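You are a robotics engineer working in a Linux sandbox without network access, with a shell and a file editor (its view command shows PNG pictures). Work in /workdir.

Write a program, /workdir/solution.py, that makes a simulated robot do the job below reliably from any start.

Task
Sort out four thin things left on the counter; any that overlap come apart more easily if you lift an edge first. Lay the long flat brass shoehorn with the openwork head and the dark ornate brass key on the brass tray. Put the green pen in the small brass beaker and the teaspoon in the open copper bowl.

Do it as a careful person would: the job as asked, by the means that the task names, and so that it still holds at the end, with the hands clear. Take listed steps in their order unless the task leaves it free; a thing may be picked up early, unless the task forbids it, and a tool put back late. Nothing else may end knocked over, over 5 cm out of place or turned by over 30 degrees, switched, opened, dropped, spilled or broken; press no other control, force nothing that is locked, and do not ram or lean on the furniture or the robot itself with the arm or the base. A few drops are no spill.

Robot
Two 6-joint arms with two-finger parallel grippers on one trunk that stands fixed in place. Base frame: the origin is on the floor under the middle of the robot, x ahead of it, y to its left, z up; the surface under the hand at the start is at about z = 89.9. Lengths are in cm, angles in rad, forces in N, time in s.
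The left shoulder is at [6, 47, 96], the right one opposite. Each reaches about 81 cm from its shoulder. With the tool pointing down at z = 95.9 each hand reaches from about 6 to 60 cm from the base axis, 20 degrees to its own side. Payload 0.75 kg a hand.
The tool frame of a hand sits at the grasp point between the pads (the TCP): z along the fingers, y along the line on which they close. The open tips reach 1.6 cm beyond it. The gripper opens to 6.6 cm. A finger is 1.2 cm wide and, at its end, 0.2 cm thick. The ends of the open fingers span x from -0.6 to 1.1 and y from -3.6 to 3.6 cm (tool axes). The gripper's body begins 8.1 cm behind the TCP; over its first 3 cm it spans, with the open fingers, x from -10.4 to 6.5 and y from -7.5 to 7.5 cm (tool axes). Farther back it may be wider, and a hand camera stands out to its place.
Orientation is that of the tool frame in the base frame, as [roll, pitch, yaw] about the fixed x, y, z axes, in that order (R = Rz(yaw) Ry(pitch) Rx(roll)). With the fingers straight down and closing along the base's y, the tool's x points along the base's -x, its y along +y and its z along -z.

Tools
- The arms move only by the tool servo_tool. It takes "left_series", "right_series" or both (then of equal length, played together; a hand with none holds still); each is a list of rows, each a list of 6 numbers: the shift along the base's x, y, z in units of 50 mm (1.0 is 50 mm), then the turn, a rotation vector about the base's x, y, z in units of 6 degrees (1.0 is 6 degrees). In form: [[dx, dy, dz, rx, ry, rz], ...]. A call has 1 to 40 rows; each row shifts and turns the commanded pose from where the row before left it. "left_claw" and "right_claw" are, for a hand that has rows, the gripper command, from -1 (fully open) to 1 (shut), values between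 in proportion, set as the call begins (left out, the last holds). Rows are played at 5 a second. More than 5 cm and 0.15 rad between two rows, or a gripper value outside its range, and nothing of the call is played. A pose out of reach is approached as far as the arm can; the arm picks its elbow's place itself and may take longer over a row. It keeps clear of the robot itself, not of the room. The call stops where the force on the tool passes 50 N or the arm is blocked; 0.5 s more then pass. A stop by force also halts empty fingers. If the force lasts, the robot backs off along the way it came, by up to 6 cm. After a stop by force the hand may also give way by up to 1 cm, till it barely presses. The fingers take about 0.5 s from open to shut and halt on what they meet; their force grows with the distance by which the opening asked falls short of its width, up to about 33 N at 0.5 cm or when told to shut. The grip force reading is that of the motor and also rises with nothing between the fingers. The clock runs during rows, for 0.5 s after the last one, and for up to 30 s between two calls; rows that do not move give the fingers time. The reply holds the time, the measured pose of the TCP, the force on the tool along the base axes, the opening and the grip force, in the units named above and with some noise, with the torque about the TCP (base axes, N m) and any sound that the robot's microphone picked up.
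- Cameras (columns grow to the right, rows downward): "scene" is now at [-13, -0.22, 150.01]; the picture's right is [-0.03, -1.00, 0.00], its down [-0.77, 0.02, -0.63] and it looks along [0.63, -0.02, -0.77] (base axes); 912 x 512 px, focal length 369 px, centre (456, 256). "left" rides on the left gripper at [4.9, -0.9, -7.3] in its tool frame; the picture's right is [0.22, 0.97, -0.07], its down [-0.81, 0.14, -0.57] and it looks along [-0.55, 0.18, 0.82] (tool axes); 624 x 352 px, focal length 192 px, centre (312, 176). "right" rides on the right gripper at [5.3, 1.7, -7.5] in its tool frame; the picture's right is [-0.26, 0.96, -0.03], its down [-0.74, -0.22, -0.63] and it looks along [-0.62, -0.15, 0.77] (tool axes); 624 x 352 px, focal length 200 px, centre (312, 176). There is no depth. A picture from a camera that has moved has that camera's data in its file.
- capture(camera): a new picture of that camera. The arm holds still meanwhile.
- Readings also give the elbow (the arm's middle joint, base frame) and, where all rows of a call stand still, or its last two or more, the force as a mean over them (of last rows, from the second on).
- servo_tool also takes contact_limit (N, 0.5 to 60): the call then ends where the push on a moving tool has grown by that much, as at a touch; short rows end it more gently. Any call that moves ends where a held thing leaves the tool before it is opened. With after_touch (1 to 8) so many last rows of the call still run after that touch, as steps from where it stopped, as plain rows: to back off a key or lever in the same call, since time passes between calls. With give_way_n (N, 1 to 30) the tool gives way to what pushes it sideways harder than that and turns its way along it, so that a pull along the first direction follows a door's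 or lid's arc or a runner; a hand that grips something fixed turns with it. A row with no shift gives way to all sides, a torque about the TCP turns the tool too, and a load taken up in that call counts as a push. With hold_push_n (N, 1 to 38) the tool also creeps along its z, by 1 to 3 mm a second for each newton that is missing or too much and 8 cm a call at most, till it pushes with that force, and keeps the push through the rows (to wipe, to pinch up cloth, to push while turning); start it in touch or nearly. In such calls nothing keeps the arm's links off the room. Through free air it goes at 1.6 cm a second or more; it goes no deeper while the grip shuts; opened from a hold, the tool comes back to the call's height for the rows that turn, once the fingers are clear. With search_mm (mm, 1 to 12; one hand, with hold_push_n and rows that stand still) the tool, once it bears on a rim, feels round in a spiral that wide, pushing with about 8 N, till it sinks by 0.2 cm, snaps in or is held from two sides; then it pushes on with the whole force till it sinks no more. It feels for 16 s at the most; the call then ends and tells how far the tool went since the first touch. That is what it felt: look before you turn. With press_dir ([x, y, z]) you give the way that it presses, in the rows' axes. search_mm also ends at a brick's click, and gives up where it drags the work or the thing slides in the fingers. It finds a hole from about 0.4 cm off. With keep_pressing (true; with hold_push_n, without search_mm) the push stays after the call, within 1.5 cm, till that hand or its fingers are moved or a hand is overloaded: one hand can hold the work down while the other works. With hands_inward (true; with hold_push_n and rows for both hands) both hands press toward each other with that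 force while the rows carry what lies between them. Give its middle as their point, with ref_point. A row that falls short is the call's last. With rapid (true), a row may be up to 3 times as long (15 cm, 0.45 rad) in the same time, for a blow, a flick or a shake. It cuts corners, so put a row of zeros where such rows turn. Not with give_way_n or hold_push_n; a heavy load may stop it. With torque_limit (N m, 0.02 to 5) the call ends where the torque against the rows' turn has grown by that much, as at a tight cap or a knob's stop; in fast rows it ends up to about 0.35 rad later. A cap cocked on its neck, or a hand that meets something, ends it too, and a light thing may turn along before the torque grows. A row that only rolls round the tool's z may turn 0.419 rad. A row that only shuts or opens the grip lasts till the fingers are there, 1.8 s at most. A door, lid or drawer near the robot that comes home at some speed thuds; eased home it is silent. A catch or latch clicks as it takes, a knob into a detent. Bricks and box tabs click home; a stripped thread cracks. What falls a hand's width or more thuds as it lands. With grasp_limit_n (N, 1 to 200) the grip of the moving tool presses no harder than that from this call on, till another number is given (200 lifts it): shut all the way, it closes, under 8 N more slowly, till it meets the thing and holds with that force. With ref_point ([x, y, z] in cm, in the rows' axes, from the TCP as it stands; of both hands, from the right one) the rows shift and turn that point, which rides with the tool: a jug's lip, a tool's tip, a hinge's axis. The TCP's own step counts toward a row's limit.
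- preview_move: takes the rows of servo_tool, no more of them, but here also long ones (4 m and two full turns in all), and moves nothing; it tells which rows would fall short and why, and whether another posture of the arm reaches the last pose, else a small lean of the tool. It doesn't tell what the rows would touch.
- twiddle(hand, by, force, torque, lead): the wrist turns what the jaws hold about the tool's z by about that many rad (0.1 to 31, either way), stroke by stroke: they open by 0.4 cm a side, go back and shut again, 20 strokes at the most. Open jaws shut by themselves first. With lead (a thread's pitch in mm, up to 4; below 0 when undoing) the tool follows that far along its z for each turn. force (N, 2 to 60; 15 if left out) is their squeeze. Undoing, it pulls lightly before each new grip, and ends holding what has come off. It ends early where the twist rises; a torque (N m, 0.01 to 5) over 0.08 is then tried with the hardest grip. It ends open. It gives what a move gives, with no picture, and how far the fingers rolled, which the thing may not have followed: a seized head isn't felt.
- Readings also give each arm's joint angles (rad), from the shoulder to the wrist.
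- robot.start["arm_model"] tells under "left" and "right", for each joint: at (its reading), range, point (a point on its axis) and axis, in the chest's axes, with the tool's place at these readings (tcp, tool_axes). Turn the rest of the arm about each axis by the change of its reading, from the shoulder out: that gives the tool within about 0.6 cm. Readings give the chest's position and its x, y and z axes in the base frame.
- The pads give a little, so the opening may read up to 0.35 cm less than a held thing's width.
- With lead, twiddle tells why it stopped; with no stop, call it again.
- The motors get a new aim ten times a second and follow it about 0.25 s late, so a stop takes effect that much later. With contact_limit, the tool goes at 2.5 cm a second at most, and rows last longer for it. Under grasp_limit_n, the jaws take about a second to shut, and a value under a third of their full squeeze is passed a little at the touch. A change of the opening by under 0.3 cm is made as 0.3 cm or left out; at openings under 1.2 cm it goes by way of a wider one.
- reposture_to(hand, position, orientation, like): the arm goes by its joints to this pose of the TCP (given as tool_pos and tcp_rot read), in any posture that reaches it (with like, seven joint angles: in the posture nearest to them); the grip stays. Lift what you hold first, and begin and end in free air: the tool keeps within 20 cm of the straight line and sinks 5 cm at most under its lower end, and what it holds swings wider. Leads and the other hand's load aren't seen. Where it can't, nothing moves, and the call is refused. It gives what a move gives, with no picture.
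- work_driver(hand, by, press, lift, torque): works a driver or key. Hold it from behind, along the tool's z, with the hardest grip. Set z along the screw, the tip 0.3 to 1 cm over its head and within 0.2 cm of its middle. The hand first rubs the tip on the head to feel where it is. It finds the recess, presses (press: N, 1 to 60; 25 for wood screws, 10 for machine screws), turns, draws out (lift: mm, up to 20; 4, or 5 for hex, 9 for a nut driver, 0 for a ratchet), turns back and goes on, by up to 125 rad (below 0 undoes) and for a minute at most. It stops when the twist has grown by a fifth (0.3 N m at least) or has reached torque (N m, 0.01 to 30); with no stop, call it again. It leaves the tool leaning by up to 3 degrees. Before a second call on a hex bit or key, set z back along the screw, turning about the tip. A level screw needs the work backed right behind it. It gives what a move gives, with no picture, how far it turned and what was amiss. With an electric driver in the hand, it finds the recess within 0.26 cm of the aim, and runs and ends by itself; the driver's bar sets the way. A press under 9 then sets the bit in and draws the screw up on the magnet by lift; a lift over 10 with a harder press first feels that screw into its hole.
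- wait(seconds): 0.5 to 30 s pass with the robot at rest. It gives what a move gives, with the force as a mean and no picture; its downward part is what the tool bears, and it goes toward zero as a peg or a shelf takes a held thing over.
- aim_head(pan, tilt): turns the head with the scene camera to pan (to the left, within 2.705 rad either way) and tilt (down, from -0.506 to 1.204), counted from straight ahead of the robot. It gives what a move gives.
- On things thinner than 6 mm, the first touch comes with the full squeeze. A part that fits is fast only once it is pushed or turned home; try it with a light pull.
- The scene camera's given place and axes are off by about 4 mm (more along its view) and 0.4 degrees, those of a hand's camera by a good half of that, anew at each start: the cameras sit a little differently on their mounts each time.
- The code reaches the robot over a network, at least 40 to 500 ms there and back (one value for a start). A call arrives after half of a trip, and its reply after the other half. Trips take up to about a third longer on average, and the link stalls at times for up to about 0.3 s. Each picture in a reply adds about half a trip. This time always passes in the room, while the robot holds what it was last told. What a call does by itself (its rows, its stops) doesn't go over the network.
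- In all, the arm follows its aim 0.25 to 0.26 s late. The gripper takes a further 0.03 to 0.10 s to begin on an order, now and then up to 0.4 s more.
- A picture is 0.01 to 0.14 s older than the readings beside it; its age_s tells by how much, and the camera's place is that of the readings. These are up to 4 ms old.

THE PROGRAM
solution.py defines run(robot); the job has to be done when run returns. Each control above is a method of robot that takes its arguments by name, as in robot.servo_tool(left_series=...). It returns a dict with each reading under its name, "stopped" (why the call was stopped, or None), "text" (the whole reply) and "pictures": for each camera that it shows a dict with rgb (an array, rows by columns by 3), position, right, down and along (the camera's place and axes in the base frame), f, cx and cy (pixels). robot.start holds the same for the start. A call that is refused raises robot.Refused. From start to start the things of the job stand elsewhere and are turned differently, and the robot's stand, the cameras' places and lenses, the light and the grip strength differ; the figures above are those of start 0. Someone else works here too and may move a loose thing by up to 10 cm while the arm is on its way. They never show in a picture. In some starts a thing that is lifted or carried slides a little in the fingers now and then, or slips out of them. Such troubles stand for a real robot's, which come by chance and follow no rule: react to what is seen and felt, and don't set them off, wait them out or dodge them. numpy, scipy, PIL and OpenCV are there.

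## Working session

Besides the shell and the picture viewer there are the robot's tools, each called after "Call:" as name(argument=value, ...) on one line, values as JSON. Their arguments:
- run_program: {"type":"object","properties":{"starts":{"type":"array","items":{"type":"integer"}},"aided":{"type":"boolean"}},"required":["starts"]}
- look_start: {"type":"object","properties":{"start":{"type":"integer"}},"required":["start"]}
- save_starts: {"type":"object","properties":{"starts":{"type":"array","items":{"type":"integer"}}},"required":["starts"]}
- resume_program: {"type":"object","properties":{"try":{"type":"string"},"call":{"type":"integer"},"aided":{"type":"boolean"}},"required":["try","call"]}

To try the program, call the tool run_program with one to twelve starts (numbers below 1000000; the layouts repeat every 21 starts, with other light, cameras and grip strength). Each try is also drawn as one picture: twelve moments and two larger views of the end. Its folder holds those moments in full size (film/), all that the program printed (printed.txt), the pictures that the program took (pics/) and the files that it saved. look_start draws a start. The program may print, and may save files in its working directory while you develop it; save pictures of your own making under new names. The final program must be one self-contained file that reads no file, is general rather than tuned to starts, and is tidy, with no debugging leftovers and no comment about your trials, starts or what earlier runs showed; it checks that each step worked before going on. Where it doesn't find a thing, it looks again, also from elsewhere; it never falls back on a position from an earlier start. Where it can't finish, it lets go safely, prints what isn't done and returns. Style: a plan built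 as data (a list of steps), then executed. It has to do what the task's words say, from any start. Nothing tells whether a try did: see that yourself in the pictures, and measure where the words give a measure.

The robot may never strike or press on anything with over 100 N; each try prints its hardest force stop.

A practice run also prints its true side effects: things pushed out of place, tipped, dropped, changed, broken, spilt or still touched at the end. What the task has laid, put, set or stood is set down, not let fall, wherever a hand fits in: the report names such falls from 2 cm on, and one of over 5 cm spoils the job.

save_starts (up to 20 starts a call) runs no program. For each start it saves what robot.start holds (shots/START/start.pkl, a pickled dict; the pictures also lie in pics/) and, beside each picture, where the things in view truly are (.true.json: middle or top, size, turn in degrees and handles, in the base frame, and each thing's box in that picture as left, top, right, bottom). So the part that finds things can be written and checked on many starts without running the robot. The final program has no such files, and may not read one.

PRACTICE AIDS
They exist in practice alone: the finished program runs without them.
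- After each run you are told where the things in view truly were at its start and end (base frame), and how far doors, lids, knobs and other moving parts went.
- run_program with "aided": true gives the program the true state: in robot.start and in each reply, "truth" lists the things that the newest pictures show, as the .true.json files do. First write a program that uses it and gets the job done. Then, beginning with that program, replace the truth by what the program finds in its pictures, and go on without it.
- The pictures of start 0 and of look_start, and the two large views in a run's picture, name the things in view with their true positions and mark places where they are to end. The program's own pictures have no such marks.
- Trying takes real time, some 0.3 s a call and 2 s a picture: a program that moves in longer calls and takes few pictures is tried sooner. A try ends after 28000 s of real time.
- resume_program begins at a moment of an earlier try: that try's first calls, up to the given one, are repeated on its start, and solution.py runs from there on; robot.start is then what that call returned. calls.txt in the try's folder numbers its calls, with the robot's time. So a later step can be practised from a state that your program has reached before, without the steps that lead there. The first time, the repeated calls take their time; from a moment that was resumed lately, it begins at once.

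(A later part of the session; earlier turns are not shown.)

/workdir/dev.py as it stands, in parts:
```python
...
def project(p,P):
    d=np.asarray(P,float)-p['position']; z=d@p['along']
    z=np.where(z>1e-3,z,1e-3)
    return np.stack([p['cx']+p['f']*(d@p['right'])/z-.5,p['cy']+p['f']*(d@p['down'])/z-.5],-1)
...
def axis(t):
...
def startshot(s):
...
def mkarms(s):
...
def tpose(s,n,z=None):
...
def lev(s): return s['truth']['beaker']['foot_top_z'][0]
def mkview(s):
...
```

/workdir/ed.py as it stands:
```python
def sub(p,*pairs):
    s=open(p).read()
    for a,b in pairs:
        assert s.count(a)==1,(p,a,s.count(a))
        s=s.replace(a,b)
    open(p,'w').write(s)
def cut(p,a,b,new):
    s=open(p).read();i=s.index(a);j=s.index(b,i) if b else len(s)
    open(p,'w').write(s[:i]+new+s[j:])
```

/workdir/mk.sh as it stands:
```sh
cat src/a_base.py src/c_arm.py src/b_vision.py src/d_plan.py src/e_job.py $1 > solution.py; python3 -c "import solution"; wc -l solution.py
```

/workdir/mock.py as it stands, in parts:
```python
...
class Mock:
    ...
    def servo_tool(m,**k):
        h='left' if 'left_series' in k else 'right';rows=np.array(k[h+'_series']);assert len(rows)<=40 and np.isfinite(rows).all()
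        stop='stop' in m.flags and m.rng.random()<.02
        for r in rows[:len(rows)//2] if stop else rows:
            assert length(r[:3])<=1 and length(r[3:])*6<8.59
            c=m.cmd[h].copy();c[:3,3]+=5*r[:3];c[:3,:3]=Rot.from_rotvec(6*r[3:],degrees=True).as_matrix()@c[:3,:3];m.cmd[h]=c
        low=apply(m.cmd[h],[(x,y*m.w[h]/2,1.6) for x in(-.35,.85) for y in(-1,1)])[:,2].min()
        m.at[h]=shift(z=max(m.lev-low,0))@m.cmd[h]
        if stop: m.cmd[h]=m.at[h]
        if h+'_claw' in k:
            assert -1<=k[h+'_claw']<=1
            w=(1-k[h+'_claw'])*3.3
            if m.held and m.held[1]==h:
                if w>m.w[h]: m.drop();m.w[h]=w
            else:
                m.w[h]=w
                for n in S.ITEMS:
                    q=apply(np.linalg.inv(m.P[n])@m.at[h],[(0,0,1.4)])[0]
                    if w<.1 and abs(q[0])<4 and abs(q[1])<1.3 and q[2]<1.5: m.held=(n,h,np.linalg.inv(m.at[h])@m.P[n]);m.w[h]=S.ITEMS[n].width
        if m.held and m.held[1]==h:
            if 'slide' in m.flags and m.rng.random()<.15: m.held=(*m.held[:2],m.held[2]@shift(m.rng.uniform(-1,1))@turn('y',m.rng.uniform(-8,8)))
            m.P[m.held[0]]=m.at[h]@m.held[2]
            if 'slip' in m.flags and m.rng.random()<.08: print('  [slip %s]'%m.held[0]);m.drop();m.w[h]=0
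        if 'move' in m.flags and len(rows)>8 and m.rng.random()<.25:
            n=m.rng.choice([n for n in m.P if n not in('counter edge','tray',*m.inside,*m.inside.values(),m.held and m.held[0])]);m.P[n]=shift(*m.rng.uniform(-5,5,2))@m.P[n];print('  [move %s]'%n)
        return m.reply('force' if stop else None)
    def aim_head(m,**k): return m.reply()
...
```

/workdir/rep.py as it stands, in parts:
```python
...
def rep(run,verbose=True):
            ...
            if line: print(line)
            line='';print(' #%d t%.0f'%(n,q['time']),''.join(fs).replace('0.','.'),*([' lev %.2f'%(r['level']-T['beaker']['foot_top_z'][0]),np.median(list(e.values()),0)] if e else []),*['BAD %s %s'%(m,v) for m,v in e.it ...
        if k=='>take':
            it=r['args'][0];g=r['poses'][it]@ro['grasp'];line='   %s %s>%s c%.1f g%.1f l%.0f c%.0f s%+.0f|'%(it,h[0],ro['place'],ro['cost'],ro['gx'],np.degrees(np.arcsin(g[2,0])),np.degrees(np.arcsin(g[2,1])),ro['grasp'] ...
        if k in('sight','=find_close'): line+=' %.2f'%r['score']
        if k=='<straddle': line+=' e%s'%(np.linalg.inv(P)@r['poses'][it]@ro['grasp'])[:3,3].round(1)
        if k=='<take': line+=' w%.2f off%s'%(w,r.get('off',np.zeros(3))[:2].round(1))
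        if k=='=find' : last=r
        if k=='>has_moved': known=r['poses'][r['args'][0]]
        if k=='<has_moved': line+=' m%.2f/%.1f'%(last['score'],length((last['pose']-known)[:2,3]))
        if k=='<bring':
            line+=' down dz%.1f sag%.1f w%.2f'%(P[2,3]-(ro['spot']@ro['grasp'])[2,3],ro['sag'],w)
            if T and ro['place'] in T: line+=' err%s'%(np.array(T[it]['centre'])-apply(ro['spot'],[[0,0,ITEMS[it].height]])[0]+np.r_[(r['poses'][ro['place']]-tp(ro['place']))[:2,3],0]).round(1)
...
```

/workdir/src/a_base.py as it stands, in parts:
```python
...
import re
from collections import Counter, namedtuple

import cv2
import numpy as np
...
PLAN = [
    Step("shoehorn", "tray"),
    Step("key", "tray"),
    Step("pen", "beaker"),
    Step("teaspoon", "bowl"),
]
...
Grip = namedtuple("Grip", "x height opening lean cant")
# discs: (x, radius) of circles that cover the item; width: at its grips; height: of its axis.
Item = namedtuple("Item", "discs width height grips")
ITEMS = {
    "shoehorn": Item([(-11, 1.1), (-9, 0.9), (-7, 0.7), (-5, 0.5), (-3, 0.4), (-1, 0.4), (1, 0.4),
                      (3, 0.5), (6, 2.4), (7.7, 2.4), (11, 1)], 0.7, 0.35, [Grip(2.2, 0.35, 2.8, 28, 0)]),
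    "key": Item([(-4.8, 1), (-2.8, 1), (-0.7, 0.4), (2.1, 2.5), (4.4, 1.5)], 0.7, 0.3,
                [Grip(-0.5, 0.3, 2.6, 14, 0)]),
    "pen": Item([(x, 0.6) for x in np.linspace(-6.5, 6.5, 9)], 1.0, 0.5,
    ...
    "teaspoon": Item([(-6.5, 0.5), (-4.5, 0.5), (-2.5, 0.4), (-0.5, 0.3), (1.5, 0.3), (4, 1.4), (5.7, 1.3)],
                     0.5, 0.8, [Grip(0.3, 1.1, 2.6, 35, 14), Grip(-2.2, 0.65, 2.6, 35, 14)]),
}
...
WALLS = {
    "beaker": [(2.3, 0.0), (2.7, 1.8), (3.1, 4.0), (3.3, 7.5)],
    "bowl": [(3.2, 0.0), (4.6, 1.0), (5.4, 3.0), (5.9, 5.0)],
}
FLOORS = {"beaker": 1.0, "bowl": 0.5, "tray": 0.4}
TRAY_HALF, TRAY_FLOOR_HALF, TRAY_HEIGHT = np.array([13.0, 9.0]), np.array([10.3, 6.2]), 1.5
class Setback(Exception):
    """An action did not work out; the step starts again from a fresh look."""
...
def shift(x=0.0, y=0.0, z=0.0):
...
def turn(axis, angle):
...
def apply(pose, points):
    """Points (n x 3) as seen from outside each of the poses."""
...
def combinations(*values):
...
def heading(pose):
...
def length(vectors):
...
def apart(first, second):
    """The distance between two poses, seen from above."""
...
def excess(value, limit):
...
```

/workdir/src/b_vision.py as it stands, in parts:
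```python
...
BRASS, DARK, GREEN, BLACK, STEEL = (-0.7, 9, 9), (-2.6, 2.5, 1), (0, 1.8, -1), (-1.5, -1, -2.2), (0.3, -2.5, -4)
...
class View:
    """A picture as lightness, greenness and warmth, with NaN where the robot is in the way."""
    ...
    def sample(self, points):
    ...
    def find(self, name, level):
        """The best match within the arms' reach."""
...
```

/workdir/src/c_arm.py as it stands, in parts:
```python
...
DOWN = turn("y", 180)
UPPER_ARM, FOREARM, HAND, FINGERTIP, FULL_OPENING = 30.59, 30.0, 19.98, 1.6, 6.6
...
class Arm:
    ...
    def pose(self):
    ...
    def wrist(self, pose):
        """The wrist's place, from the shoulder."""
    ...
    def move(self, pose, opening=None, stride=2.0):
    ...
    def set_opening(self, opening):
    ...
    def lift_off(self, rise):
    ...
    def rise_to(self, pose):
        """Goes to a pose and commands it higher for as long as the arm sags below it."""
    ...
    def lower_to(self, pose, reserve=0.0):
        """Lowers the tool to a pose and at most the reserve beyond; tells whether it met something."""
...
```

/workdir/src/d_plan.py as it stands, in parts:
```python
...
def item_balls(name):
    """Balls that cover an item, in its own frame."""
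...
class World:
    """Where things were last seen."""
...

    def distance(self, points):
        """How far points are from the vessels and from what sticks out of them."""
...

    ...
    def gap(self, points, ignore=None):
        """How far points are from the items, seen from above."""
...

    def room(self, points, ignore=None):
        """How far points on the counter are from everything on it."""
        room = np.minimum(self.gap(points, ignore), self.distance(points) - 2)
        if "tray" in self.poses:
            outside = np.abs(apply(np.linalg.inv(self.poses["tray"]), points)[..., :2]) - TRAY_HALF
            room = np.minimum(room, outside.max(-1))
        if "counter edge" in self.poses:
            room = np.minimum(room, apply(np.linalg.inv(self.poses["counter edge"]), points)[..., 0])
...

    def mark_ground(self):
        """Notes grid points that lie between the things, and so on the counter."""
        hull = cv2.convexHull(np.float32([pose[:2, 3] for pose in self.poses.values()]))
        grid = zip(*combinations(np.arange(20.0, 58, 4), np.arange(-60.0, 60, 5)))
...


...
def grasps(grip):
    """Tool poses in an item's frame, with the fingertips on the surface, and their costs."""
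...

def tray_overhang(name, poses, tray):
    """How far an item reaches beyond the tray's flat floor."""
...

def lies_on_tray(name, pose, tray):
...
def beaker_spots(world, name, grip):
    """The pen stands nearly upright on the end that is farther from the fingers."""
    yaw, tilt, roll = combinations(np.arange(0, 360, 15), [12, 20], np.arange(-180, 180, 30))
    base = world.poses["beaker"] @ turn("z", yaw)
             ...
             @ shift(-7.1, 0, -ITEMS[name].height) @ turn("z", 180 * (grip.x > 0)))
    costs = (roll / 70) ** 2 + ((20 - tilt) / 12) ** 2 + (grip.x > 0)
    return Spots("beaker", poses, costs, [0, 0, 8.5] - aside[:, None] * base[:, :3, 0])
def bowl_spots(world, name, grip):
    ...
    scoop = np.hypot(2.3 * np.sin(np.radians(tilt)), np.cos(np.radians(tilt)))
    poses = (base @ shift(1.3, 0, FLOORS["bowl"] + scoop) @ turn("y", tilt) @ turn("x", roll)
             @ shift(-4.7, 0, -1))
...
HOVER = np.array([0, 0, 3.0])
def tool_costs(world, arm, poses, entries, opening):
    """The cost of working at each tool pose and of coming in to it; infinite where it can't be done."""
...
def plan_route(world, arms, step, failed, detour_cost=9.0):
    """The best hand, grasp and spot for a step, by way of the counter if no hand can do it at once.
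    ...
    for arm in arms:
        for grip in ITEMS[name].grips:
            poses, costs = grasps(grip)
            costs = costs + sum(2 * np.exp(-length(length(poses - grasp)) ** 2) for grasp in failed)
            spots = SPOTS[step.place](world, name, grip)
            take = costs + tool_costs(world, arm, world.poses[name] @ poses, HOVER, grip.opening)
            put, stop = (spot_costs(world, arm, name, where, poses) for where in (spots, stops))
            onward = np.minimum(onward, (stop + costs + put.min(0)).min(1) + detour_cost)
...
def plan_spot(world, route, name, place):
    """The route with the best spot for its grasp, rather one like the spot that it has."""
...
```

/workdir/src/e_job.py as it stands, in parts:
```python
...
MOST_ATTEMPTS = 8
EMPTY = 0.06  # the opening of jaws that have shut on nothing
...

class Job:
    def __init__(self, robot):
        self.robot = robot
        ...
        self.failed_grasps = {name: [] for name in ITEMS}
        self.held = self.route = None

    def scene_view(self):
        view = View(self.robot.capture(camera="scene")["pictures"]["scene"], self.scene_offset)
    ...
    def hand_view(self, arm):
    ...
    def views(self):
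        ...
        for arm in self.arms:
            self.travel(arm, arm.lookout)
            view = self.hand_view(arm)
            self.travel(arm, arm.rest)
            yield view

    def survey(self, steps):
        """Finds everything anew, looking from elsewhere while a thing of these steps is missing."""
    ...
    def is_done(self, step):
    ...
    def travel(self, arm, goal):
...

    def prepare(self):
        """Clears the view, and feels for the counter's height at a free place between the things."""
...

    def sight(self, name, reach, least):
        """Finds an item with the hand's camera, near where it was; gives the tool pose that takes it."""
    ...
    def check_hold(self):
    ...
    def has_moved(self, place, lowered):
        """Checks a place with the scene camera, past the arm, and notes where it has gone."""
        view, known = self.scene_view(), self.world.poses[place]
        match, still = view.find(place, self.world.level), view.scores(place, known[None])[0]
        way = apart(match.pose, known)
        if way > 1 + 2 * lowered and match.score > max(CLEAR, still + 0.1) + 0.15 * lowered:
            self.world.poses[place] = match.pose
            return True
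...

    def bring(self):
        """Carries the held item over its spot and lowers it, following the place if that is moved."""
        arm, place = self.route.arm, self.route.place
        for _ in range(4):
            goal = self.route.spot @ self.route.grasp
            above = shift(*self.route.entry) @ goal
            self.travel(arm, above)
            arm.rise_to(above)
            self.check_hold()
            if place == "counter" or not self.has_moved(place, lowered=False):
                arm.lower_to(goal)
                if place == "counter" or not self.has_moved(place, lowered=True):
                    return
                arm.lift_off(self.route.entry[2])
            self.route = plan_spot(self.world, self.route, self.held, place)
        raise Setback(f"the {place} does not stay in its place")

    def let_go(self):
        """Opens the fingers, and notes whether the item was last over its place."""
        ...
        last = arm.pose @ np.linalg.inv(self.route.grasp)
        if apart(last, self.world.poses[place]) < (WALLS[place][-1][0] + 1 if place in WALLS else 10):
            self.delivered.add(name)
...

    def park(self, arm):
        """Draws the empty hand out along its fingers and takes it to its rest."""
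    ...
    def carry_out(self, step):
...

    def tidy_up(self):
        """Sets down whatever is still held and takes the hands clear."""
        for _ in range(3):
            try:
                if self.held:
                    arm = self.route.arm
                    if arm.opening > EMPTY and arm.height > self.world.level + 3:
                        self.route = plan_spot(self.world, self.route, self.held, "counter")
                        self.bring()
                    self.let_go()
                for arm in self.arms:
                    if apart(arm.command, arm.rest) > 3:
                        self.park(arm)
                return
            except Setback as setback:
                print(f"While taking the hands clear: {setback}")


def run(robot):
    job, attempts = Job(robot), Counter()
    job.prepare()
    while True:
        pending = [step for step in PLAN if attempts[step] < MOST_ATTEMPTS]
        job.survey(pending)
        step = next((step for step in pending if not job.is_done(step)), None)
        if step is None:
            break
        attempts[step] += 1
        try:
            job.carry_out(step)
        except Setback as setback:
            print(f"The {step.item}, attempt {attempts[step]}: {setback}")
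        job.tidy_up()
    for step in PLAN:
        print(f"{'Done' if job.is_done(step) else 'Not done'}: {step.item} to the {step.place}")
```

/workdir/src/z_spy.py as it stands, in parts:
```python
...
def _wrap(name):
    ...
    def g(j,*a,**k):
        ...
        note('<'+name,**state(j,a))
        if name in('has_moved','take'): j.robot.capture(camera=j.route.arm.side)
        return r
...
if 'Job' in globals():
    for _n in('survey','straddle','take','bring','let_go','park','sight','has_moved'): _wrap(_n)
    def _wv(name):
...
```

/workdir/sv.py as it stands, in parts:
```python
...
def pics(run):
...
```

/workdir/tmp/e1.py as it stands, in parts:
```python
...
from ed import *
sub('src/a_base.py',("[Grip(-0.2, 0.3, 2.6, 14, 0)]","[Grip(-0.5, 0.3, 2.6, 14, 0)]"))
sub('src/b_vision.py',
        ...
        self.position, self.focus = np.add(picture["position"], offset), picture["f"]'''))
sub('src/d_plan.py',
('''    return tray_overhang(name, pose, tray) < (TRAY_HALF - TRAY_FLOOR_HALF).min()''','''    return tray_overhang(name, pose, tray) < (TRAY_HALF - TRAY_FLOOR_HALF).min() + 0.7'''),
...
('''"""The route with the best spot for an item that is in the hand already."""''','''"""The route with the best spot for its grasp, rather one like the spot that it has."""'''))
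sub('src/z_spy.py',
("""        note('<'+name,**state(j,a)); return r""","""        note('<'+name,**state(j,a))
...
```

```bash
cd /workdir && python3 - <<'E'
from ed import *
sub('src/a_base.py',
("0.7, 0.35, [Grip(2.2, 0.35, 2.8, 28, 0)]),","0.7, 0.35,\n                     [Grip(1.7, 0.35, 2.8, 28, 0), Grip(-0.8, 0.35, 2.8, 21, 0)]),"),
("height: of its axis.\n","height: of its axis;\n# grips: the best one first.\n"))
sub('src/d_plan.py',
("combinations(np.arange(0, 360, 15), [12, 20], np.arange(-180, 180, 30))","combinations(np.arange(0, 360, 15), [5, 12, 19], np.arange(-180, 180, 30))"),
("costs = (roll / 70) ** 2 + ((20 - tilt) / 12) ** 2 + (grip.x > 0)","costs = (roll / 70) ** 2 + (tilt / 13) ** 2"),
("shift(1.3, 0, FLOORS[\"bowl\"] + scoop)","shift(tilt / 27, 0, FLOORS[\"bowl\"] + scoop)"),
('''        for grip in ITEMS[name].grips:
            poses, costs = grasps(grip)
            costs = costs + sum(''','''        for rank, grip in enumerate(ITEMS[name].grips):
            poses, costs = grasps(grip)
            costs = costs + rank + sum('''),
('''            take = costs + tool_costs(world, arm, world.poses[name] @ poses, HOVER, grip.opening)
''','''            take = (costs + tool_costs(world, arm, world.poses[name] @ poses, HOVER, grip.opening)
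                    + footing_cost(world, name, grip))
'''),
('''def tray_overhang(''','''def footing_cost(world, name, grip):
    """The cost of setting the fingertips down close to another item or to the tray's rim."""
    tips = apply(world.poses[name], [(grip.x + x, y * grip.opening / 2, 0) for x in (-0.6, 0.6) for y in (-1, 0, 1)])
    rim = np.abs(world.beyond_tray(tips) + 1) - 1
    return 3 * excess(0.6, np.minimum(world.gap(tips, name), rim).min())


def tray_overhang('''),
('''    def room(self, points, ignore=None):
        """How far points on the counter are from everything on it."""
        room = np.minimum(self.gap(points, ignore), self.distance(points) - 2)
        if "tray" in self.poses:
            outside = np.abs(apply(np.linalg.inv(self.poses["tray"]), points)[..., :2]) - TRAY_HALF
            room = np.minimum(room, outside.max(-1))
''','''    def beyond_tray(self, points):
        if "tray" not in self.poses:
            return np.full(points.shape[:-1], np.inf)
        return (np.abs(apply(np.linalg.inv(self.poses["tray"]), points)[..., :2]) - TRAY_HALF).max(-1)

    def room(self, points, ignore=None):
        """How far points on the counter are from everything on it."""
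        room = np.min([self.gap(points, ignore), self.distance(points) - 2, self.beyond_tray(points)], 0)
'''))
E
cat > t15.py <<'E'
"""planner coverage when things are moved"""
from dev import *
import sys
rng=np.random.default_rng(1);N=int(sys.argv[1]);fails=Counter();tot=Counter();det=Counter();ex={}
def pts(n,p):
    if n in ITEMS: b=item_balls(n);return apply(p,b[:,:3])[:,:2],b[:,3]
    if n in WALLS: return p[None,:2,3],np.array([WALLS[n][-1][0]])
    g=np.column_stack(combinations(np.arange(-12,12.1,2),np.arange(-8,8.1,2),[0]));return apply(p,g)[:,:2],np.ones(len(g))
def free(P,n):
    a,ra=pts(n,P[n])
    if (a[:,0]+ra).max()>P['tray0'][0,3]+11 or a[:,0].min()<P['counter edge'][0,3]+1: return False
    return all((length(a[:,None]-b)-ra[:,None]-rb).min()>.3 for m in P if m not in(n,'counter edge','tray0') for b,rb in [pts(m,P[m])])
for st in range(20):
    s=startshot(st);A=list(mkarms(s).values());P0={k:tpose(s,k) for k in s['truth']}
    P0['counter edge']=mkview(s).find('counter edge',lev(s)).pose
    W=World(lev(s),s['pic']['position']);W.poses=dict(P0);W.mark_ground();line='%2d'%st
    for step in PLAN:
        W.poses=dict(P0);r=plan_route(W,A,step,[]);g=P0[step.item]@r.grasp
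        line+=' | %s>%s %.1f g%+.0f l%+3.0f c%+3.0f s%+.0f t%2.0f'%(r.arm.side[0],r.place[:2],r.cost,r.grip.x,np.degrees(np.arcsin(g[2,0])),np.degrees(np.arcsin(g[2,1])),r.grasp[0,0],np.degrees(np.arcsin(abs(r.spot[2,0]))))
        for n in step:
            for i in range(N):
                for _ in range(200):
                    a=rng.uniform(0,6.28);P=dict(P0);P[n]=shift(*rng.uniform(4,10)*np.array([np.cos(a),np.sin(a)]))@P0[n]@turn('z',rng.uniform(-20,20))
                    if free(dict(P,tray0=P0['tray']),n):break
                else: continue
                W.poses=P;key=(step.item,n);tot[key]+=1
                try: det[key]+=plan_route(W,A,step,[]).place=='counter'
                except Setback: fails[key]+=1;ex.setdefault(key,[]).append((st,*P[n][:2,3].round().astype(int).tolist(),int(heading(P[n]))))
        if step.place=='tray': P0[step.item]=shift(*r.spot[:2,3],lev(s))@turn('z',heading(r.spot))
        else: del P0[step.item];W.filled.add(step.place)
    if len(sys.argv)>2: print(line)
for k in tot: print(k,tot[k],'fail',fails[k],'detour',det[k],ex.get(k,[])[:8])
E
time python3 t15.py 6 v
```

```text
 0 | r>tr 0.8 g+2 l -0 c +0 s+1 t 0 | r>tr 0.2 g-0 l -0 c +0 s-1 t 0 | l>be 2.8 g+3 l-14 c +0 s+1 t85 | r>bo 3.6 g+0 l -7 c -7 s+1 t52
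 1 | r>tr 2.9 g+2 l+14 c +0 s-1 t 0 | r>tr 2.7 g-0 l -0 c +0 s-1 t10 | l>be 1.8 g-3 l +7 c +0 s+1 t85 | r>bo 9.3 g+0 l -7 c-14 s+1 t60
 2 | r>tr 2.7 g+2 l-21 c +0 s+1 t 0 | r>tr 3.8 g-0 l -7 c +0 s-1 t10 | l>be 1.7 g-3 l +7 c +0 s+1 t85 | l>bo 4.5 g+0 l+14 c-14 s+1 t44
 3 | r>tr 1.2 g+2 l-14 c +0 s+1 t 0 | r>tr 1.9 g-0 l -0 c +0 s-1 t10 | l>be 1.5 g-3 l +7 c +0 s+1 t85 | r>bo 6.7 g+0 l -7 c-14 s+1 t52
 4 | r>tr 1.2 g+2 l-14 c +0 s+1 t 0 | r>tr 1.6 g-0 l -0 c +0 s-1 t10 | l>be 1.7 g-3 l-14 c +0 s-1 t85 | r>bo 5.6 g+0 l -7 c-14 s+1 t52
 5 | r>tr 2.8 g+2 l+21 c +0 s-1 t 0 | r>tr 2.8 g-0 l -0 c +0 s-1 t10 | l>be 1.8 g-3 l +7 c +0 s+1 t85 | r>bo 6.2 g+0 l-14 c-14 s+1 t44
 6 | r>tr 2.2 g+2 l-21 c +0 s+1 t 0 | r>tr 2.8 g-0 l -7 c +0 s-1 t10 | l>be 1.6 g-3 l +7 c +0 s+1 t85 | r>bo 7.3 g+0 l-14 c-14 s+1 t52
 7 | r>tr 3.4 g+2 l-28 c +0 s+1 t 0 | r>tr 4.5 g-0 l -7 c +0 s-1 t10 | l>be 1.7 g-3 l +7 c +0 s+1 t85 | l>bo 5.7 g-2 l+21 c -7 s+1 t44
 8 | r>tr 2.6 g+2 l +7 c +0 s-1 t 0 | r>tr 1.2 g-0 l -0 c +0 s-1 t 0 | l>be 3.4 g+3 l-14 c +0 s+1 t85 | r>bo 2.2 g+0 l +7 c +7 s-1 t44
 9 | r>tr 4.1 g+2 l-28 c +0 s+1 t 0 | r>tr 5.4 g-0 l +7 c +0 s+1 t10 | l>be 1.8 g-3 l+14 c +0 s+1 t85 | l>bo 3.2 g+0 l +7 c-14 s+1 t44
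10 | r>tr 0.5 g+2 l -7 c +0 s+1 t 0 | r>tr 1.1 g-0 l -0 c +0 s-1 t10 | l>be 1.5 g-3 l +7 c +0 s+1 t85 | l>bo 4.2 g-2 l-14 c+14 s-1 t44
11 | r>tr 3.0 g+2 l+21 c +0 s-1 t 0 | r>tr 3.2 g-0 l -0 c +0 s-1 t10 | l>be 1.8 g-3 l +7 c +0 s+1 t85 | r>bo 8.3 g+0 l-20 c-14 s+1 t44
12 | r>tr 0.8 g+2 l -0 c +0 s+1 t 0 | r>tr 0.2 g-0 l -0 c +0 s-1 t 0 | l>be 1.7 g-3 l-14 c +0 s-1 t85 | r>bo 7.5 g+0 l -0 c-14 s+1 t60
13 | r>tr 1.4 g+2 l-14 c +0 s+1 t 0 | r>tr 2.3 g-0 l -0 c +0 s-1 t10 | l>be 1.7 g-3 l -0 c +0 s+1 t85 | l>bo 4.3 g+0 l+21 c -7 s+1 t44
14 | r>tr 1.1 g+2 l-14 c +0 s+1 t 0 | r>tr 1.5 g-0 l -0 c +0 s-1 t10 | l>be 1.5 g-3 l +7 c +0 s+1 t85 | r>bo 7.2 g+0 l-14 c-14 s+1 t52
15 | r>tr 0.4 g+2 l -7 c +0 s+1 t 0 | r>tr 0.9 g-0 l -0 c +0 s-1 t10 | l>be 1.8 g-3 l +7 c +0 s+1 t85 | r>bo 3.4 g+0 l -7 c -7 s+1 t52
16 | r>tr 2.2 g+2 l-21 c +0 s+1 t 0 | r>tr 2.7 g-0 l -7 c +0 s-1 t10 | l>be 1.8 g-3 l-14 c +0 s-1 t85 | r>co 15.5 g+0 l-28 c -7 s+1 t 0
17 | r>tr 0.9 g+2 l -0 c +0 s+1 t 0 | r>tr 0.2 g-0 l -0 c +0 s-1 t 0 | l>be 1.9 g-3 l+14 c +0 s+1 t85 | r>bo 2.6 g+0 l +7 c +7 s-1 t44
18 | r>tr 1.7 g+2 l+14 c +0 s-1 t 0 | r>tr 1.7 g-0 l -0 c +0 s-1 t10 | l>be 1.6 g-3 l -0 c +0 s+1 t85 | r>bo 2.9 g+0 l -7 c -7 s+1 t52
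19 | r>tr 3.3 g+2 l+14 c +0 s-1 t 0 | r>tr 3.0 g-0 l -0 c +0 s-1 t10 | l>be 3.5 g+3 l+21 c +0 s-1 t85 | r>bo 4.0 g+0 l -7 c-14 s+1 t52
('shoehorn', 'shoehorn') 120 fail 0 detour 6 []
('shoehorn', 'tray') 120 fail 0 detour 0 []
('key', 'key') 120 fail 0 detour 1 []
('pen', 'pen') 120 fail 1 detour 2 [(19, 54, 8, 72)]
('pen', 'beaker') 120 fail 0 detour 0 []
('teaspoon', 'teaspoon') 120 fail 6 detour 2 [(9, 52, 14, -100), (9, 52, 11, -90), (11, 51, 5, -89), (11, 52, 4, -77), (19, 59, -9, -73), (19, 58, -9, -69)]
('teaspoon', 'bowl') 120 fail 3 detour 11 [(6, 66, 13, -129), (18, 64, 6, 138), (19, 71, 1, -169)]
real	8m17.561s
user	8m6.374s
sys	0m8.908s
```

```bash
cd /workdir && cat > t16.py <<'E'
"""pen in hand: truth against the hand camera"""
from sv import *
def est(v,pose,gx,show=False):
    slide,pitch,size=combinations(np.arange(-2.5,2.55,.1),np.arange(-40,41,2.),[1])
    poses=pose@shift(gx,0,.5)@turn('y',pitch)@shift(slide-gx,0,-.5)
    return poses,slide,pitch
if __name__=='__main__':
  for a in sys.argv[1:]:
    for d in sorted(glob.glob('runs/%03d_*'%int(a))):
        run=a+'.'+d.split('start')[1]
        for n,s in pics(run).items():
            st=s['state']
            if not st or st['held']!='pen' or s['cam']=='scene': continue
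            ro=st['route'];A=mkarms(s)[s['cam']];pose=A.pose@np.linalg.inv(ro['grasp']);t=s['truth']['pen']
            v=View(s['pic'])
            xs=np.arange(-9,5,.05);g=v.sample(apply(pose,np.column_stack(combinations(xs,[-.2,0,.2],[.5])))[None]).reshape(-1,3,3)@np.float32(GREEN)
            g=np.nanmax(np.nan_to_num(g,nan=-1),1);on=xs[g>.5]
            line='%s #%d s%+.0f w%.2f '%(run,n,ro['grasp'][0,0],A.opening)+(' green %.2f %.2f med %.1f'%(on.min(),on.max(),np.median(g[(xs>-6)&(xs<1.5)])) if len(on) else '')
            if abs(pose[2,0])>.7:
                ax=np.array([np.cos(np.radians(t['yaw'])),np.sin(np.radians(t['yaw'])),0])*np.cos(np.radians(t['tilt']))*np.sign(-pose[2,0])+[0,0,-np.sin(np.radians(t['tilt']))]
                tip=t['centre']+7*ax-np.r_[s['truth']['beaker']['centre'][:2],lev(s)]
                want=apply(pose,[[7*np.sign(-pose[2,0]),0,.5]])[0]-st['poses']['beaker'][:3,3]
                line+=' tilt %d/%d tip %s err %s'%(t['tilt'],np.degrees(np.arcsin(abs(pose[2,0]))),tip.round(1),(tip-want).round(1))
            print(line)
E
python3 t16.py 12
```

```text
12.10 #117 s+1 w1.12  green -6.25 1.80 med 1.7
12.10 #122 s+1 w1.09  green -6.25 1.75 med 1.7 tilt 67/69 tip [ 0.3  0.3 10. ] err [0.3 0.1 0.1]
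12.10 #131 s+1 w1.09  green -6.15 1.75 med 1.6 tilt 67/70 tip [0.1 1.2 1.4] err [0.2 0.1 0.1]
12.13 #121 s+1 w1.08  green -3.65 2.05 med 1.8
12.13 #125 s+1 w1.08  green -3.60 2.05 med 1.4 tilt 69/69 tip [1.1 0.2 9.8] err [1.1 0.2 0.2]
12.13 #133 s+1 w1.08  green -3.60 2.05 med 1.4 tilt 69/69 tip [-0.1  0.3  1.8] err [1.1 0.2 0.2]
12.14 #128 s-1 w0.98  green -6.15 2.80 med 0.8
12.14 #133 s-1 w0.98  green -6.15 2.80 med 1.3 tilt 64/68 tip [-0.2  0.4  9.7] err [-0.3  0.  -0.3]
12.14 #140 s-1 w0.98  green -6.15 2.90 med 1.4 tilt 65/69 tip [-0.3  1.3  1.2] err [-0.6  0.2 -0.3]
12.3 #117 s-1 w1.09  green -6.60 2.50 med 1.7
12.3 #122 s-1 w1.09  green -6.60 2.55 med 1.7 tilt 60/68 tip [-0.2 -0.5  9.3] err [-0.1 -0.8 -0.5]
12.3 #131 s-1 w1.04  green -6.65 2.85 med 1.7 tilt 69/70 tip [0.2 0.4 0.7] err [-0.1 -0.5 -0.8]
12.4 #116 s-1 w0.13  green -7.10 -3.65 med -0.2
12.4 #145 s-1 w1.12  green -5.95 2.15 med 1.7
12.4 #149 s-1 w1.12  green -8.95 2.05 med 1.4 tilt 77/67 tip [ 1.1  0.7 10.2] err [1.2 1.  0.1]
12.4 #157 s-1 w1.12  green -5.95 2.10 med 1.5 tilt 76/68 tip [ 0.4 -0.6  1.1] err [ 1.1  0.6 -0.2]
12.5 #113 s+1 w1.06  green -6.25 2.20 med 1.4
12.5 #117 s+1 w1.06  green -6.35 2.15 med 1.4 tilt 68/69 tip [-0.5 -0.9  9. ] err [-0.5 -0.9 -0.9]
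12.5 #129 s+1 w0.86  green -2.50 1.90 med 0.8 tilt 68/70 tip [-0.9  0.1  0.7] err [ 0.  -0.7 -0.3]
12.6 #115 s+1 w1.08  green -5.65 2.20 med 1.9
12.6 #119 s+1 w1.08  green -6.00 2.15 med 1.4 tilt 68/70 tip [-0.4  0.2  9.2] err [-0.4 -0.  -0.7]
12.6 #129 s+1 w1.06  green -5.65 2.15 med 1.5 tilt 66/71 tip [-1.4 -0.4  1.1] err [-0.9 -0.2 -0.4]
12.9 #146 s+1 w1.08  green -6.15 1.80 med 1.5
12.9 #150 s+1 w1.07  green -6.15 1.80 med 1.2 tilt 66/69 tip [-0.1 -0.3 10. ] err [-0.3 -0.3  0. ]
12.9 #158 s+1 w1.06  green -6.15 3.10 med 1.1 tilt 65/69 tip [-1.6 -0.   1.6] err [-0.3 -0.   0.1]
```

```bash
cd /workdir && python3 sv.py 12.14 170 174 181 12.5 79 83 88; python3 t14.py 12.14,166,173,teaspoon; python3 t13.py 9 10.5 10.7 10.8 10.11 10.12 | cut -c1-200; python3 rep.py 9.2 | grep key
```

```text
12.14
167 [47.96, -2.13, 91.75] F 9.9 w 0.61 ([48.1, -5.2, 90.6], -88.0, 10)
168 [47.9, -2.01, 92.34] F -0.6 w 0.61 ([48.0, -5.1, 91.1], -88.0, 11)
169 [47.9, -1.98, 94.57] F -5.6 w 0.61 ([48.0, -5.1, 93.4], -88.0, 12)
171 [59.83, 9.99, 101.12] F 1.8 w 0.61 ([60.3, 7.6, 99.2], -94.0, 65)
172 [59.83, 9.96, 104.27] F -2.0 w 0.61 ([60.4, 7.6, 102.4], -93.0, 65)
 9.1 shoehorn: #44 d[ 0.4 -0.1 -0.7] w0.75
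 9.1 key: [#89 key jumps [ 0.7 -1.4 -1.3] yaw +6]
 9.1 teaspoon: [#195 teaspoon jumps [ 0.8 -1.5 -1.8] yaw +7]
 9.2 key: #87 d[ 0.6 -1.4  1.1] w0.00
 9.2 pen: #113 d[-0.5  0.3  0.7] w1.09
 9.2 teaspoon: #172 d[-1.7  0.6  2.7] w0.00 [#181 teaspoon jumps [-7.5 -4.1  0. ] yaw +5]
 9.2 teaspoon: #280 d[-1.5 -0.6 -0.2] w0.59 [#291 teaspoon jumps [ 0.8  2.1 -2. ] yaw +13]
 10.5 shoehorn: [#39 key jumps [ 0.1 -2.   0. ] yaw +17]
 10.5 key: #76 d[-0.6 -0.4 -0.3] w0.85 [#83 key jumps [ 0.6 -2.2 -1.6] yaw +4]
 10.5 teaspoon: #242 d[ 0.1 -0.  -0.6] w0.16 [#254 teaspoon jumps [-0.1  0.8 -3. ] yaw +1]
 10.7 key: #76 d[0.5 0.5 0.1] w0.83
 10.7 teaspoon: #144 d[-8.   2.  10.2] w0.00
 10.7 teaspoon: #169 d[-0.8 -0.   0.1] w0.60 [#180 teaspoon jumps [ 0.4  0.9 -2. ] yaw +1]
 10.8 pen: #106 d[-0.5 -1.1  0.5] w0.84
 10.11 pen: #108 d[-0.1 -0.9  0.2] w1.05
 10.11 teaspoon: [#152 teaspoon jumps [ 0.6  0.6 -1.9] yaw +2]
 10.12 pen: #109 d[-0.7 -1.5  1.2] w1.08
 10.12 teaspoon: [#154 teaspoon jumps [ 0.6  1.1 -1.9] yaw -1]
   key r>tray c3.0 g-0.2 l-7 c0 s-1| 0.72 0.53 0.50 0.45 e[ 0.  -0.  -0.1] w0.88 off[0. 0.] m0.50/0.1 !!!bring t134 the held thing left the tool; the 
```

View /workdir/tmp/z.png

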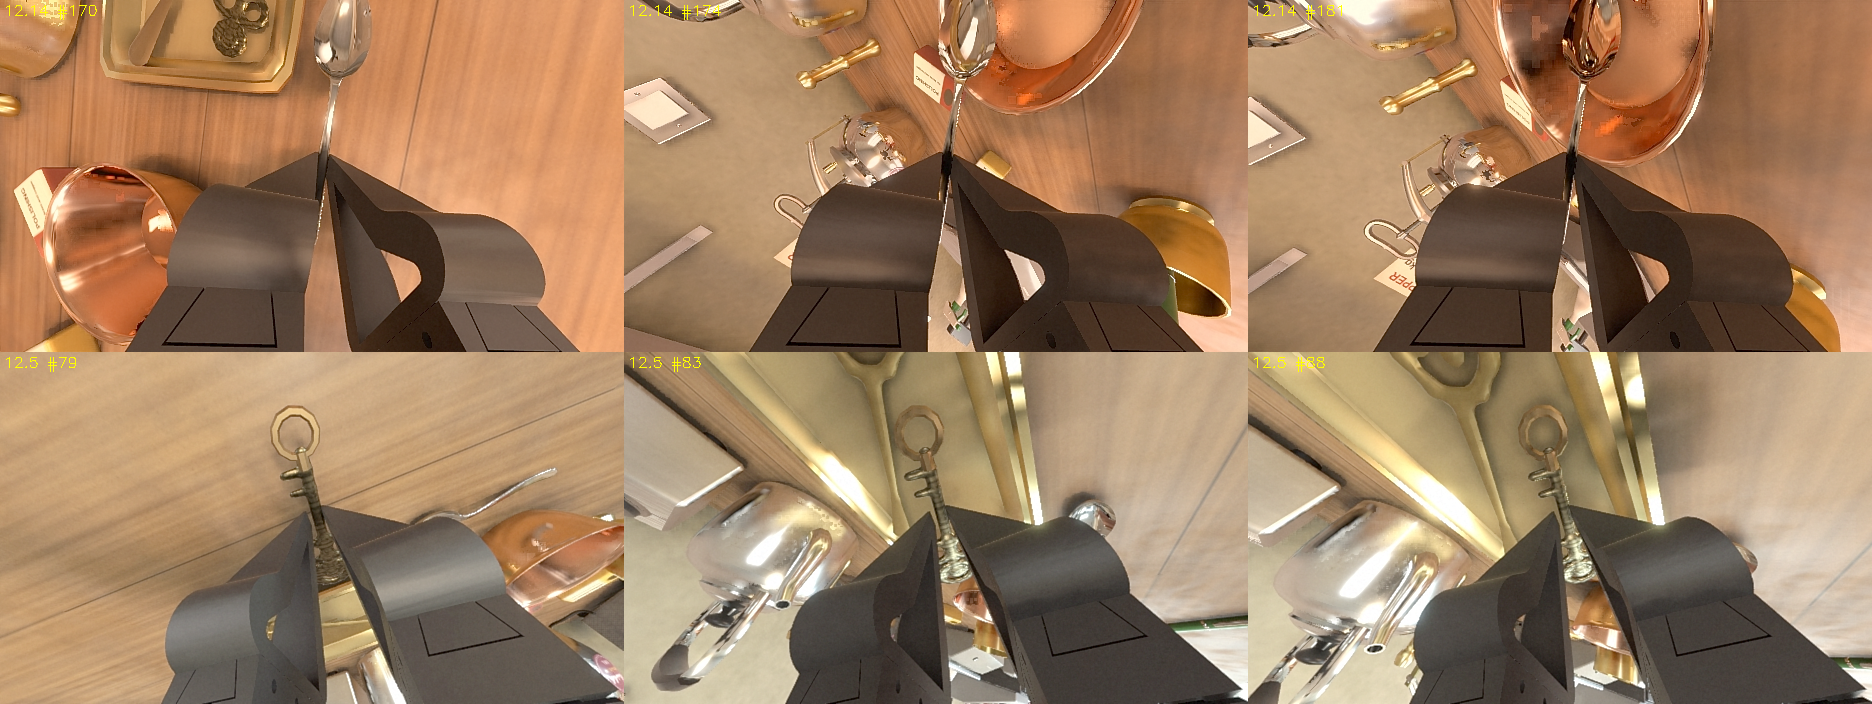

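```bash
cd /workdir && python3 - <<'E'
from ed import *
sub('src/a_base.py',("[Grip(0.3, 1.1, 2.6, 35, 14), Grip(-2.2, 0.65, 2.6, 35, 14)]","[Grip(0.3, 1.1, 2.6, 35, 28), Grip(-2.2, 0.65, 2.6, 35, 14)]"))
sub('src/e_job.py',
('''            self.travel(arm, arm.lookout)
            view = self.hand_view(arm)
            self.travel(arm, arm.rest)
            yield view
''','''            with noted("Looking with a hand"):
                self.travel(arm, arm.lookout)
            view = self.hand_view(arm)
            self.tidy_up()
            yield view
'''),
('''class Job:
''','''@contextmanager
def noted(action):
    """Prints a setback in an action and goes on."""
    try:
        yield
    except Setback as setback:
        print(f"{action}: {setback}")


class Job:
'''),
('''        self.held = self.route = None
''','''        self.held = self.route = None
        self.level_is_felt = False
'''))
sub('src/a_base.py',("from collections import Counter, namedtuple\n","from collections import Counter, namedtuple\nfrom contextlib import contextmanager\n"))
cut('src/e_job.py','    def prepare(','    def sight(','''    def clear_view(self):
        for arm in self.arms:
            with noted(f"Clearing the view of the {arm.side} hand"):
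                arm.move(arm.rest, stride=3)
        self.robot.aim_head(pan=0.0, tilt=0.8)

    def feel_level(self):
        """Feels for the counter's height at a free place between the things."""
        world = self.world
        world.mark_ground()
        poses = shift(*world.ground.T, world.level + FINGERTIP) @ DOWN
        crowding = excess(6, world.room(poses[:, :3, 3])) ** 2
        costs = np.array([crowding + tool_costs(world, arm, poses, HOVER, FULL_OPENING)
                          + np.abs(length(arm.wrist(poses)) - 48) / 10 for arm in self.arms])
        if not np.isfinite(costs).any():
            raise Setback("there is no free place to feel for the counter")
        side, index = np.unravel_index(costs.argmin(), costs.shape)
        arm = self.arms[side]
        self.travel(arm, shift(z=5) @ poses[index])
        arm.set_opening(0.6)
        if not any(arm.lower_to(shift(z=-depth) @ poses[index], reserve=2.0) for depth in (0, 3)):
            raise Setback("the counter is not to be felt")
        world.level, self.level_is_felt = arm.height - FINGERTIP, True

''')
cut('src/e_job.py','    def bring(','    def let_go(','''    def bring(self):
        """Carries the held item over its spot and lowers it, following the place if that is moved."""
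        arm, place = self.route.arm, self.route.place
        for _ in range(4):
            goal = self.route.spot @ self.route.grasp
            above = shift(*self.route.entry) @ goal
            self.travel(arm, above)
            arm.rise_to(above)
            self.check_hold()
            if not self.has_moved(place, lowered=False):
                arm.lower_to(goal)
                if not self.has_moved(place, lowered=True) and arm.height < goal[2, 3] + 2.5:
                    return
                arm.lift_off(above[2, 3] - arm.height)
            self.route = plan_spot(self.world, self.route, self.held, place)
        raise Setback(f"it can't be lowered to its place at the {place}")

''')
sub('src/e_job.py',('''        view, known = self.scene_view(), self.world.poses[place]
''','''        if place == "counter":
            return False
        view, known = self.scene_view(), self.world.poses[place]
'''))
cut('src/e_job.py','    def tidy_up(',None,'''    def tidy_up(self):
        """Sets down whatever is still held and takes the hands clear."""
        for _ in range(3):
            with noted("Taking the hands clear"):
                if self.held:
                    self.set_aside()
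                for arm in self.arms:
                    if apart(arm.command, arm.rest) > 3:
                        self.park(arm)
                return

    def execute(self, plan):
        """Works through the plan; a fresh look after each attempt tells which step is the first not yet done."""
        attempts = Counter()
        while True:
            pending = [step for step in plan if attempts[step] < MOST_ATTEMPTS]
            self.survey(pending)
            step = next((step for step in pending if not self.is_done(step)), None)
            if step is None:
                return
            attempts[step] += 1
            with noted(f"The {step.item}"):
                if not self.level_is_felt:
                    self.feel_level()
                    self.tidy_up()
                    self.survey(pending)
                self.carry_out(step)
            self.tidy_up()


def run(robot):
    job = Job(robot)
    job.clear_view()
    job.execute(PLAN)
    for step in PLAN:
        print(f"{'Done' if job.is_done(step) else 'Not done'}: {step.item} to the {step.place}")
''')
sub('src/e_job.py',('''    def park(self, arm):''','''    def set_aside(self):
        """Lays the held item on the counter, or else on whatever is under it."""
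        arm, floor = self.route.arm, self.world.level + FINGERTIP
        if arm.opening > EMPTY and arm.height > floor + 1.5:
            try:
                self.route = plan_spot(self.world, self.route, self.held, "counter")
                self.bring()
            except Setback:
                with noted(f"Setting the {self.held} down"):
                    if arm.opening > EMPTY:
                        arm.lower_to(shift(z=floor - arm.height) @ arm.pose)
        self.let_go()

    def park(self, arm):'''),
('''        if apart(last, self.world.poses[place]) < (WALLS''','''        if apart(last, self.world.poses[place]) < (WALLS'''))
sub('src/d_plan.py',('''        hull = cv2.convexHull(''','''        if len(self.poses) < 3:
            raise Setback("too little of the counter is to be seen")
        hull = cv2.convexHull('''))
sub('src/z_spy.py',("'sight','has_moved')","'sight','has_moved','check_hold')"),("if name in('has_moved','take'):","if name=='check_hold' or name=='has_moved' and k.get('lowered'):"))
sub('rep.py',("known=r['poses'][r['args'][0]]","known=r['poses'].get(r['args'][0],np.eye(4))"))
E
python3 mock.py 16 4,slip,move,stop 7,stop 3,blind 2,gone 1,dark 2>&1 | uniq | grep -v '^Done' | tail -50; sh mk.sh src/z_spy.py
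```

```text
== start 16 []
  calls 166 inside {'pen': 'beaker', 'teaspoon': 'bowl'} [0.4, 0.0] 3s
== start 4 ['slip', 'move', 'stop']
  [move bowl]
  [move shoehorn]
The shoehorn: force
Taking the hands clear: force
  [move teaspoon]
  [slip pen]
The pen: it is not between the fingers
The pen: force
  [move key]
  [move shoehorn]
The shoehorn: no hand can reach it and take it there
Not done: shoehorn to the tray
  calls 332 inside {'pen': 'beaker', 'teaspoon': 'bowl'} [3.8, -1.3] 10s
== start 7 ['stop']
The shoehorn: force
The pen: force
Taking the hands clear: force
  calls 234 inside {'pen': 'beaker', 'teaspoon': 'bowl'} [0.4, 0.1] 5s
== start 3 ['blind']
  calls 187 inside {'pen': 'beaker', 'teaspoon': 'bowl'} [0.4, 0.0] 3s
== start 2 ['gone']
The teaspoon: the bowl is not to be seen
Not done: teaspoon to the bowl
  calls 259 inside {'pen': 'beaker'} [0.4, 0.0] 2s
== start 1 ['dark']
The shoehorn: too little of the counter is to be seen
The key: too little of the counter is to be seen
The pen: too little of the counter is to be seen
The teaspoon: too little of the counter is to be seen
Not done: shoehorn to the tray
Not done: key to the tray
Not done: pen to the beaker
Not done: teaspoon to the bowl
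  calls 356 inside {} [16.8, 18.0] 1s
1092 solution.py
```

```bash
cd /workdir && python3 - <<'E'
from ed import *
sub('src/d_plan.py',('''    def distance(self, points):''','''    def relocate(self, place, pose):
        """Notes that a place was moved; the tray takes along what lies on it."""
        old, self.poses[place] = self.poses[place], pose
        motion = min(pose @ turn("z", [0, 180]) @ np.linalg.inv(old), key=lambda motion: abs(heading(motion)))
        for name in ITEMS.keys() & self.poses.keys():
            if place == "tray" and lies_on_tray(name, self.poses[name], old):
                self.poses[name] = motion @ self.poses[name]

    def distance(self, points):'''))
sub('src/e_job.py',("self.world.poses[place] = match.pose","self.world.relocate(place, match.pose)"))
sub('mock.py',("('counter edge','tray',","('counter edge',"))
E
python3 mock.py 12,move 15,move 2>&1 | uniq | grep -v '^Done' | tail -30; sh mk.sh src/z_spy.py
```

```text
== start 12 ['move']
  [move tray]
  [move bowl]
  [move beaker]
  [move shoehorn]
The shoehorn: no hand can reach it and take it there
Not done: shoehorn to the tray
  calls 180 inside {'pen': 'beaker', 'teaspoon': 'bowl'} [6.0, 0.0] 6s
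== start 15 ['move']
  [move bowl]
  [move shoehorn]
  [move tray]
  [move bowl]
  [move tray]
  [move key]
  [move shoehorn]
  calls 312 inside {'pen': 'beaker', 'teaspoon': 'bowl'} [0.4, 2.7] 6s
1100 solution.py
```

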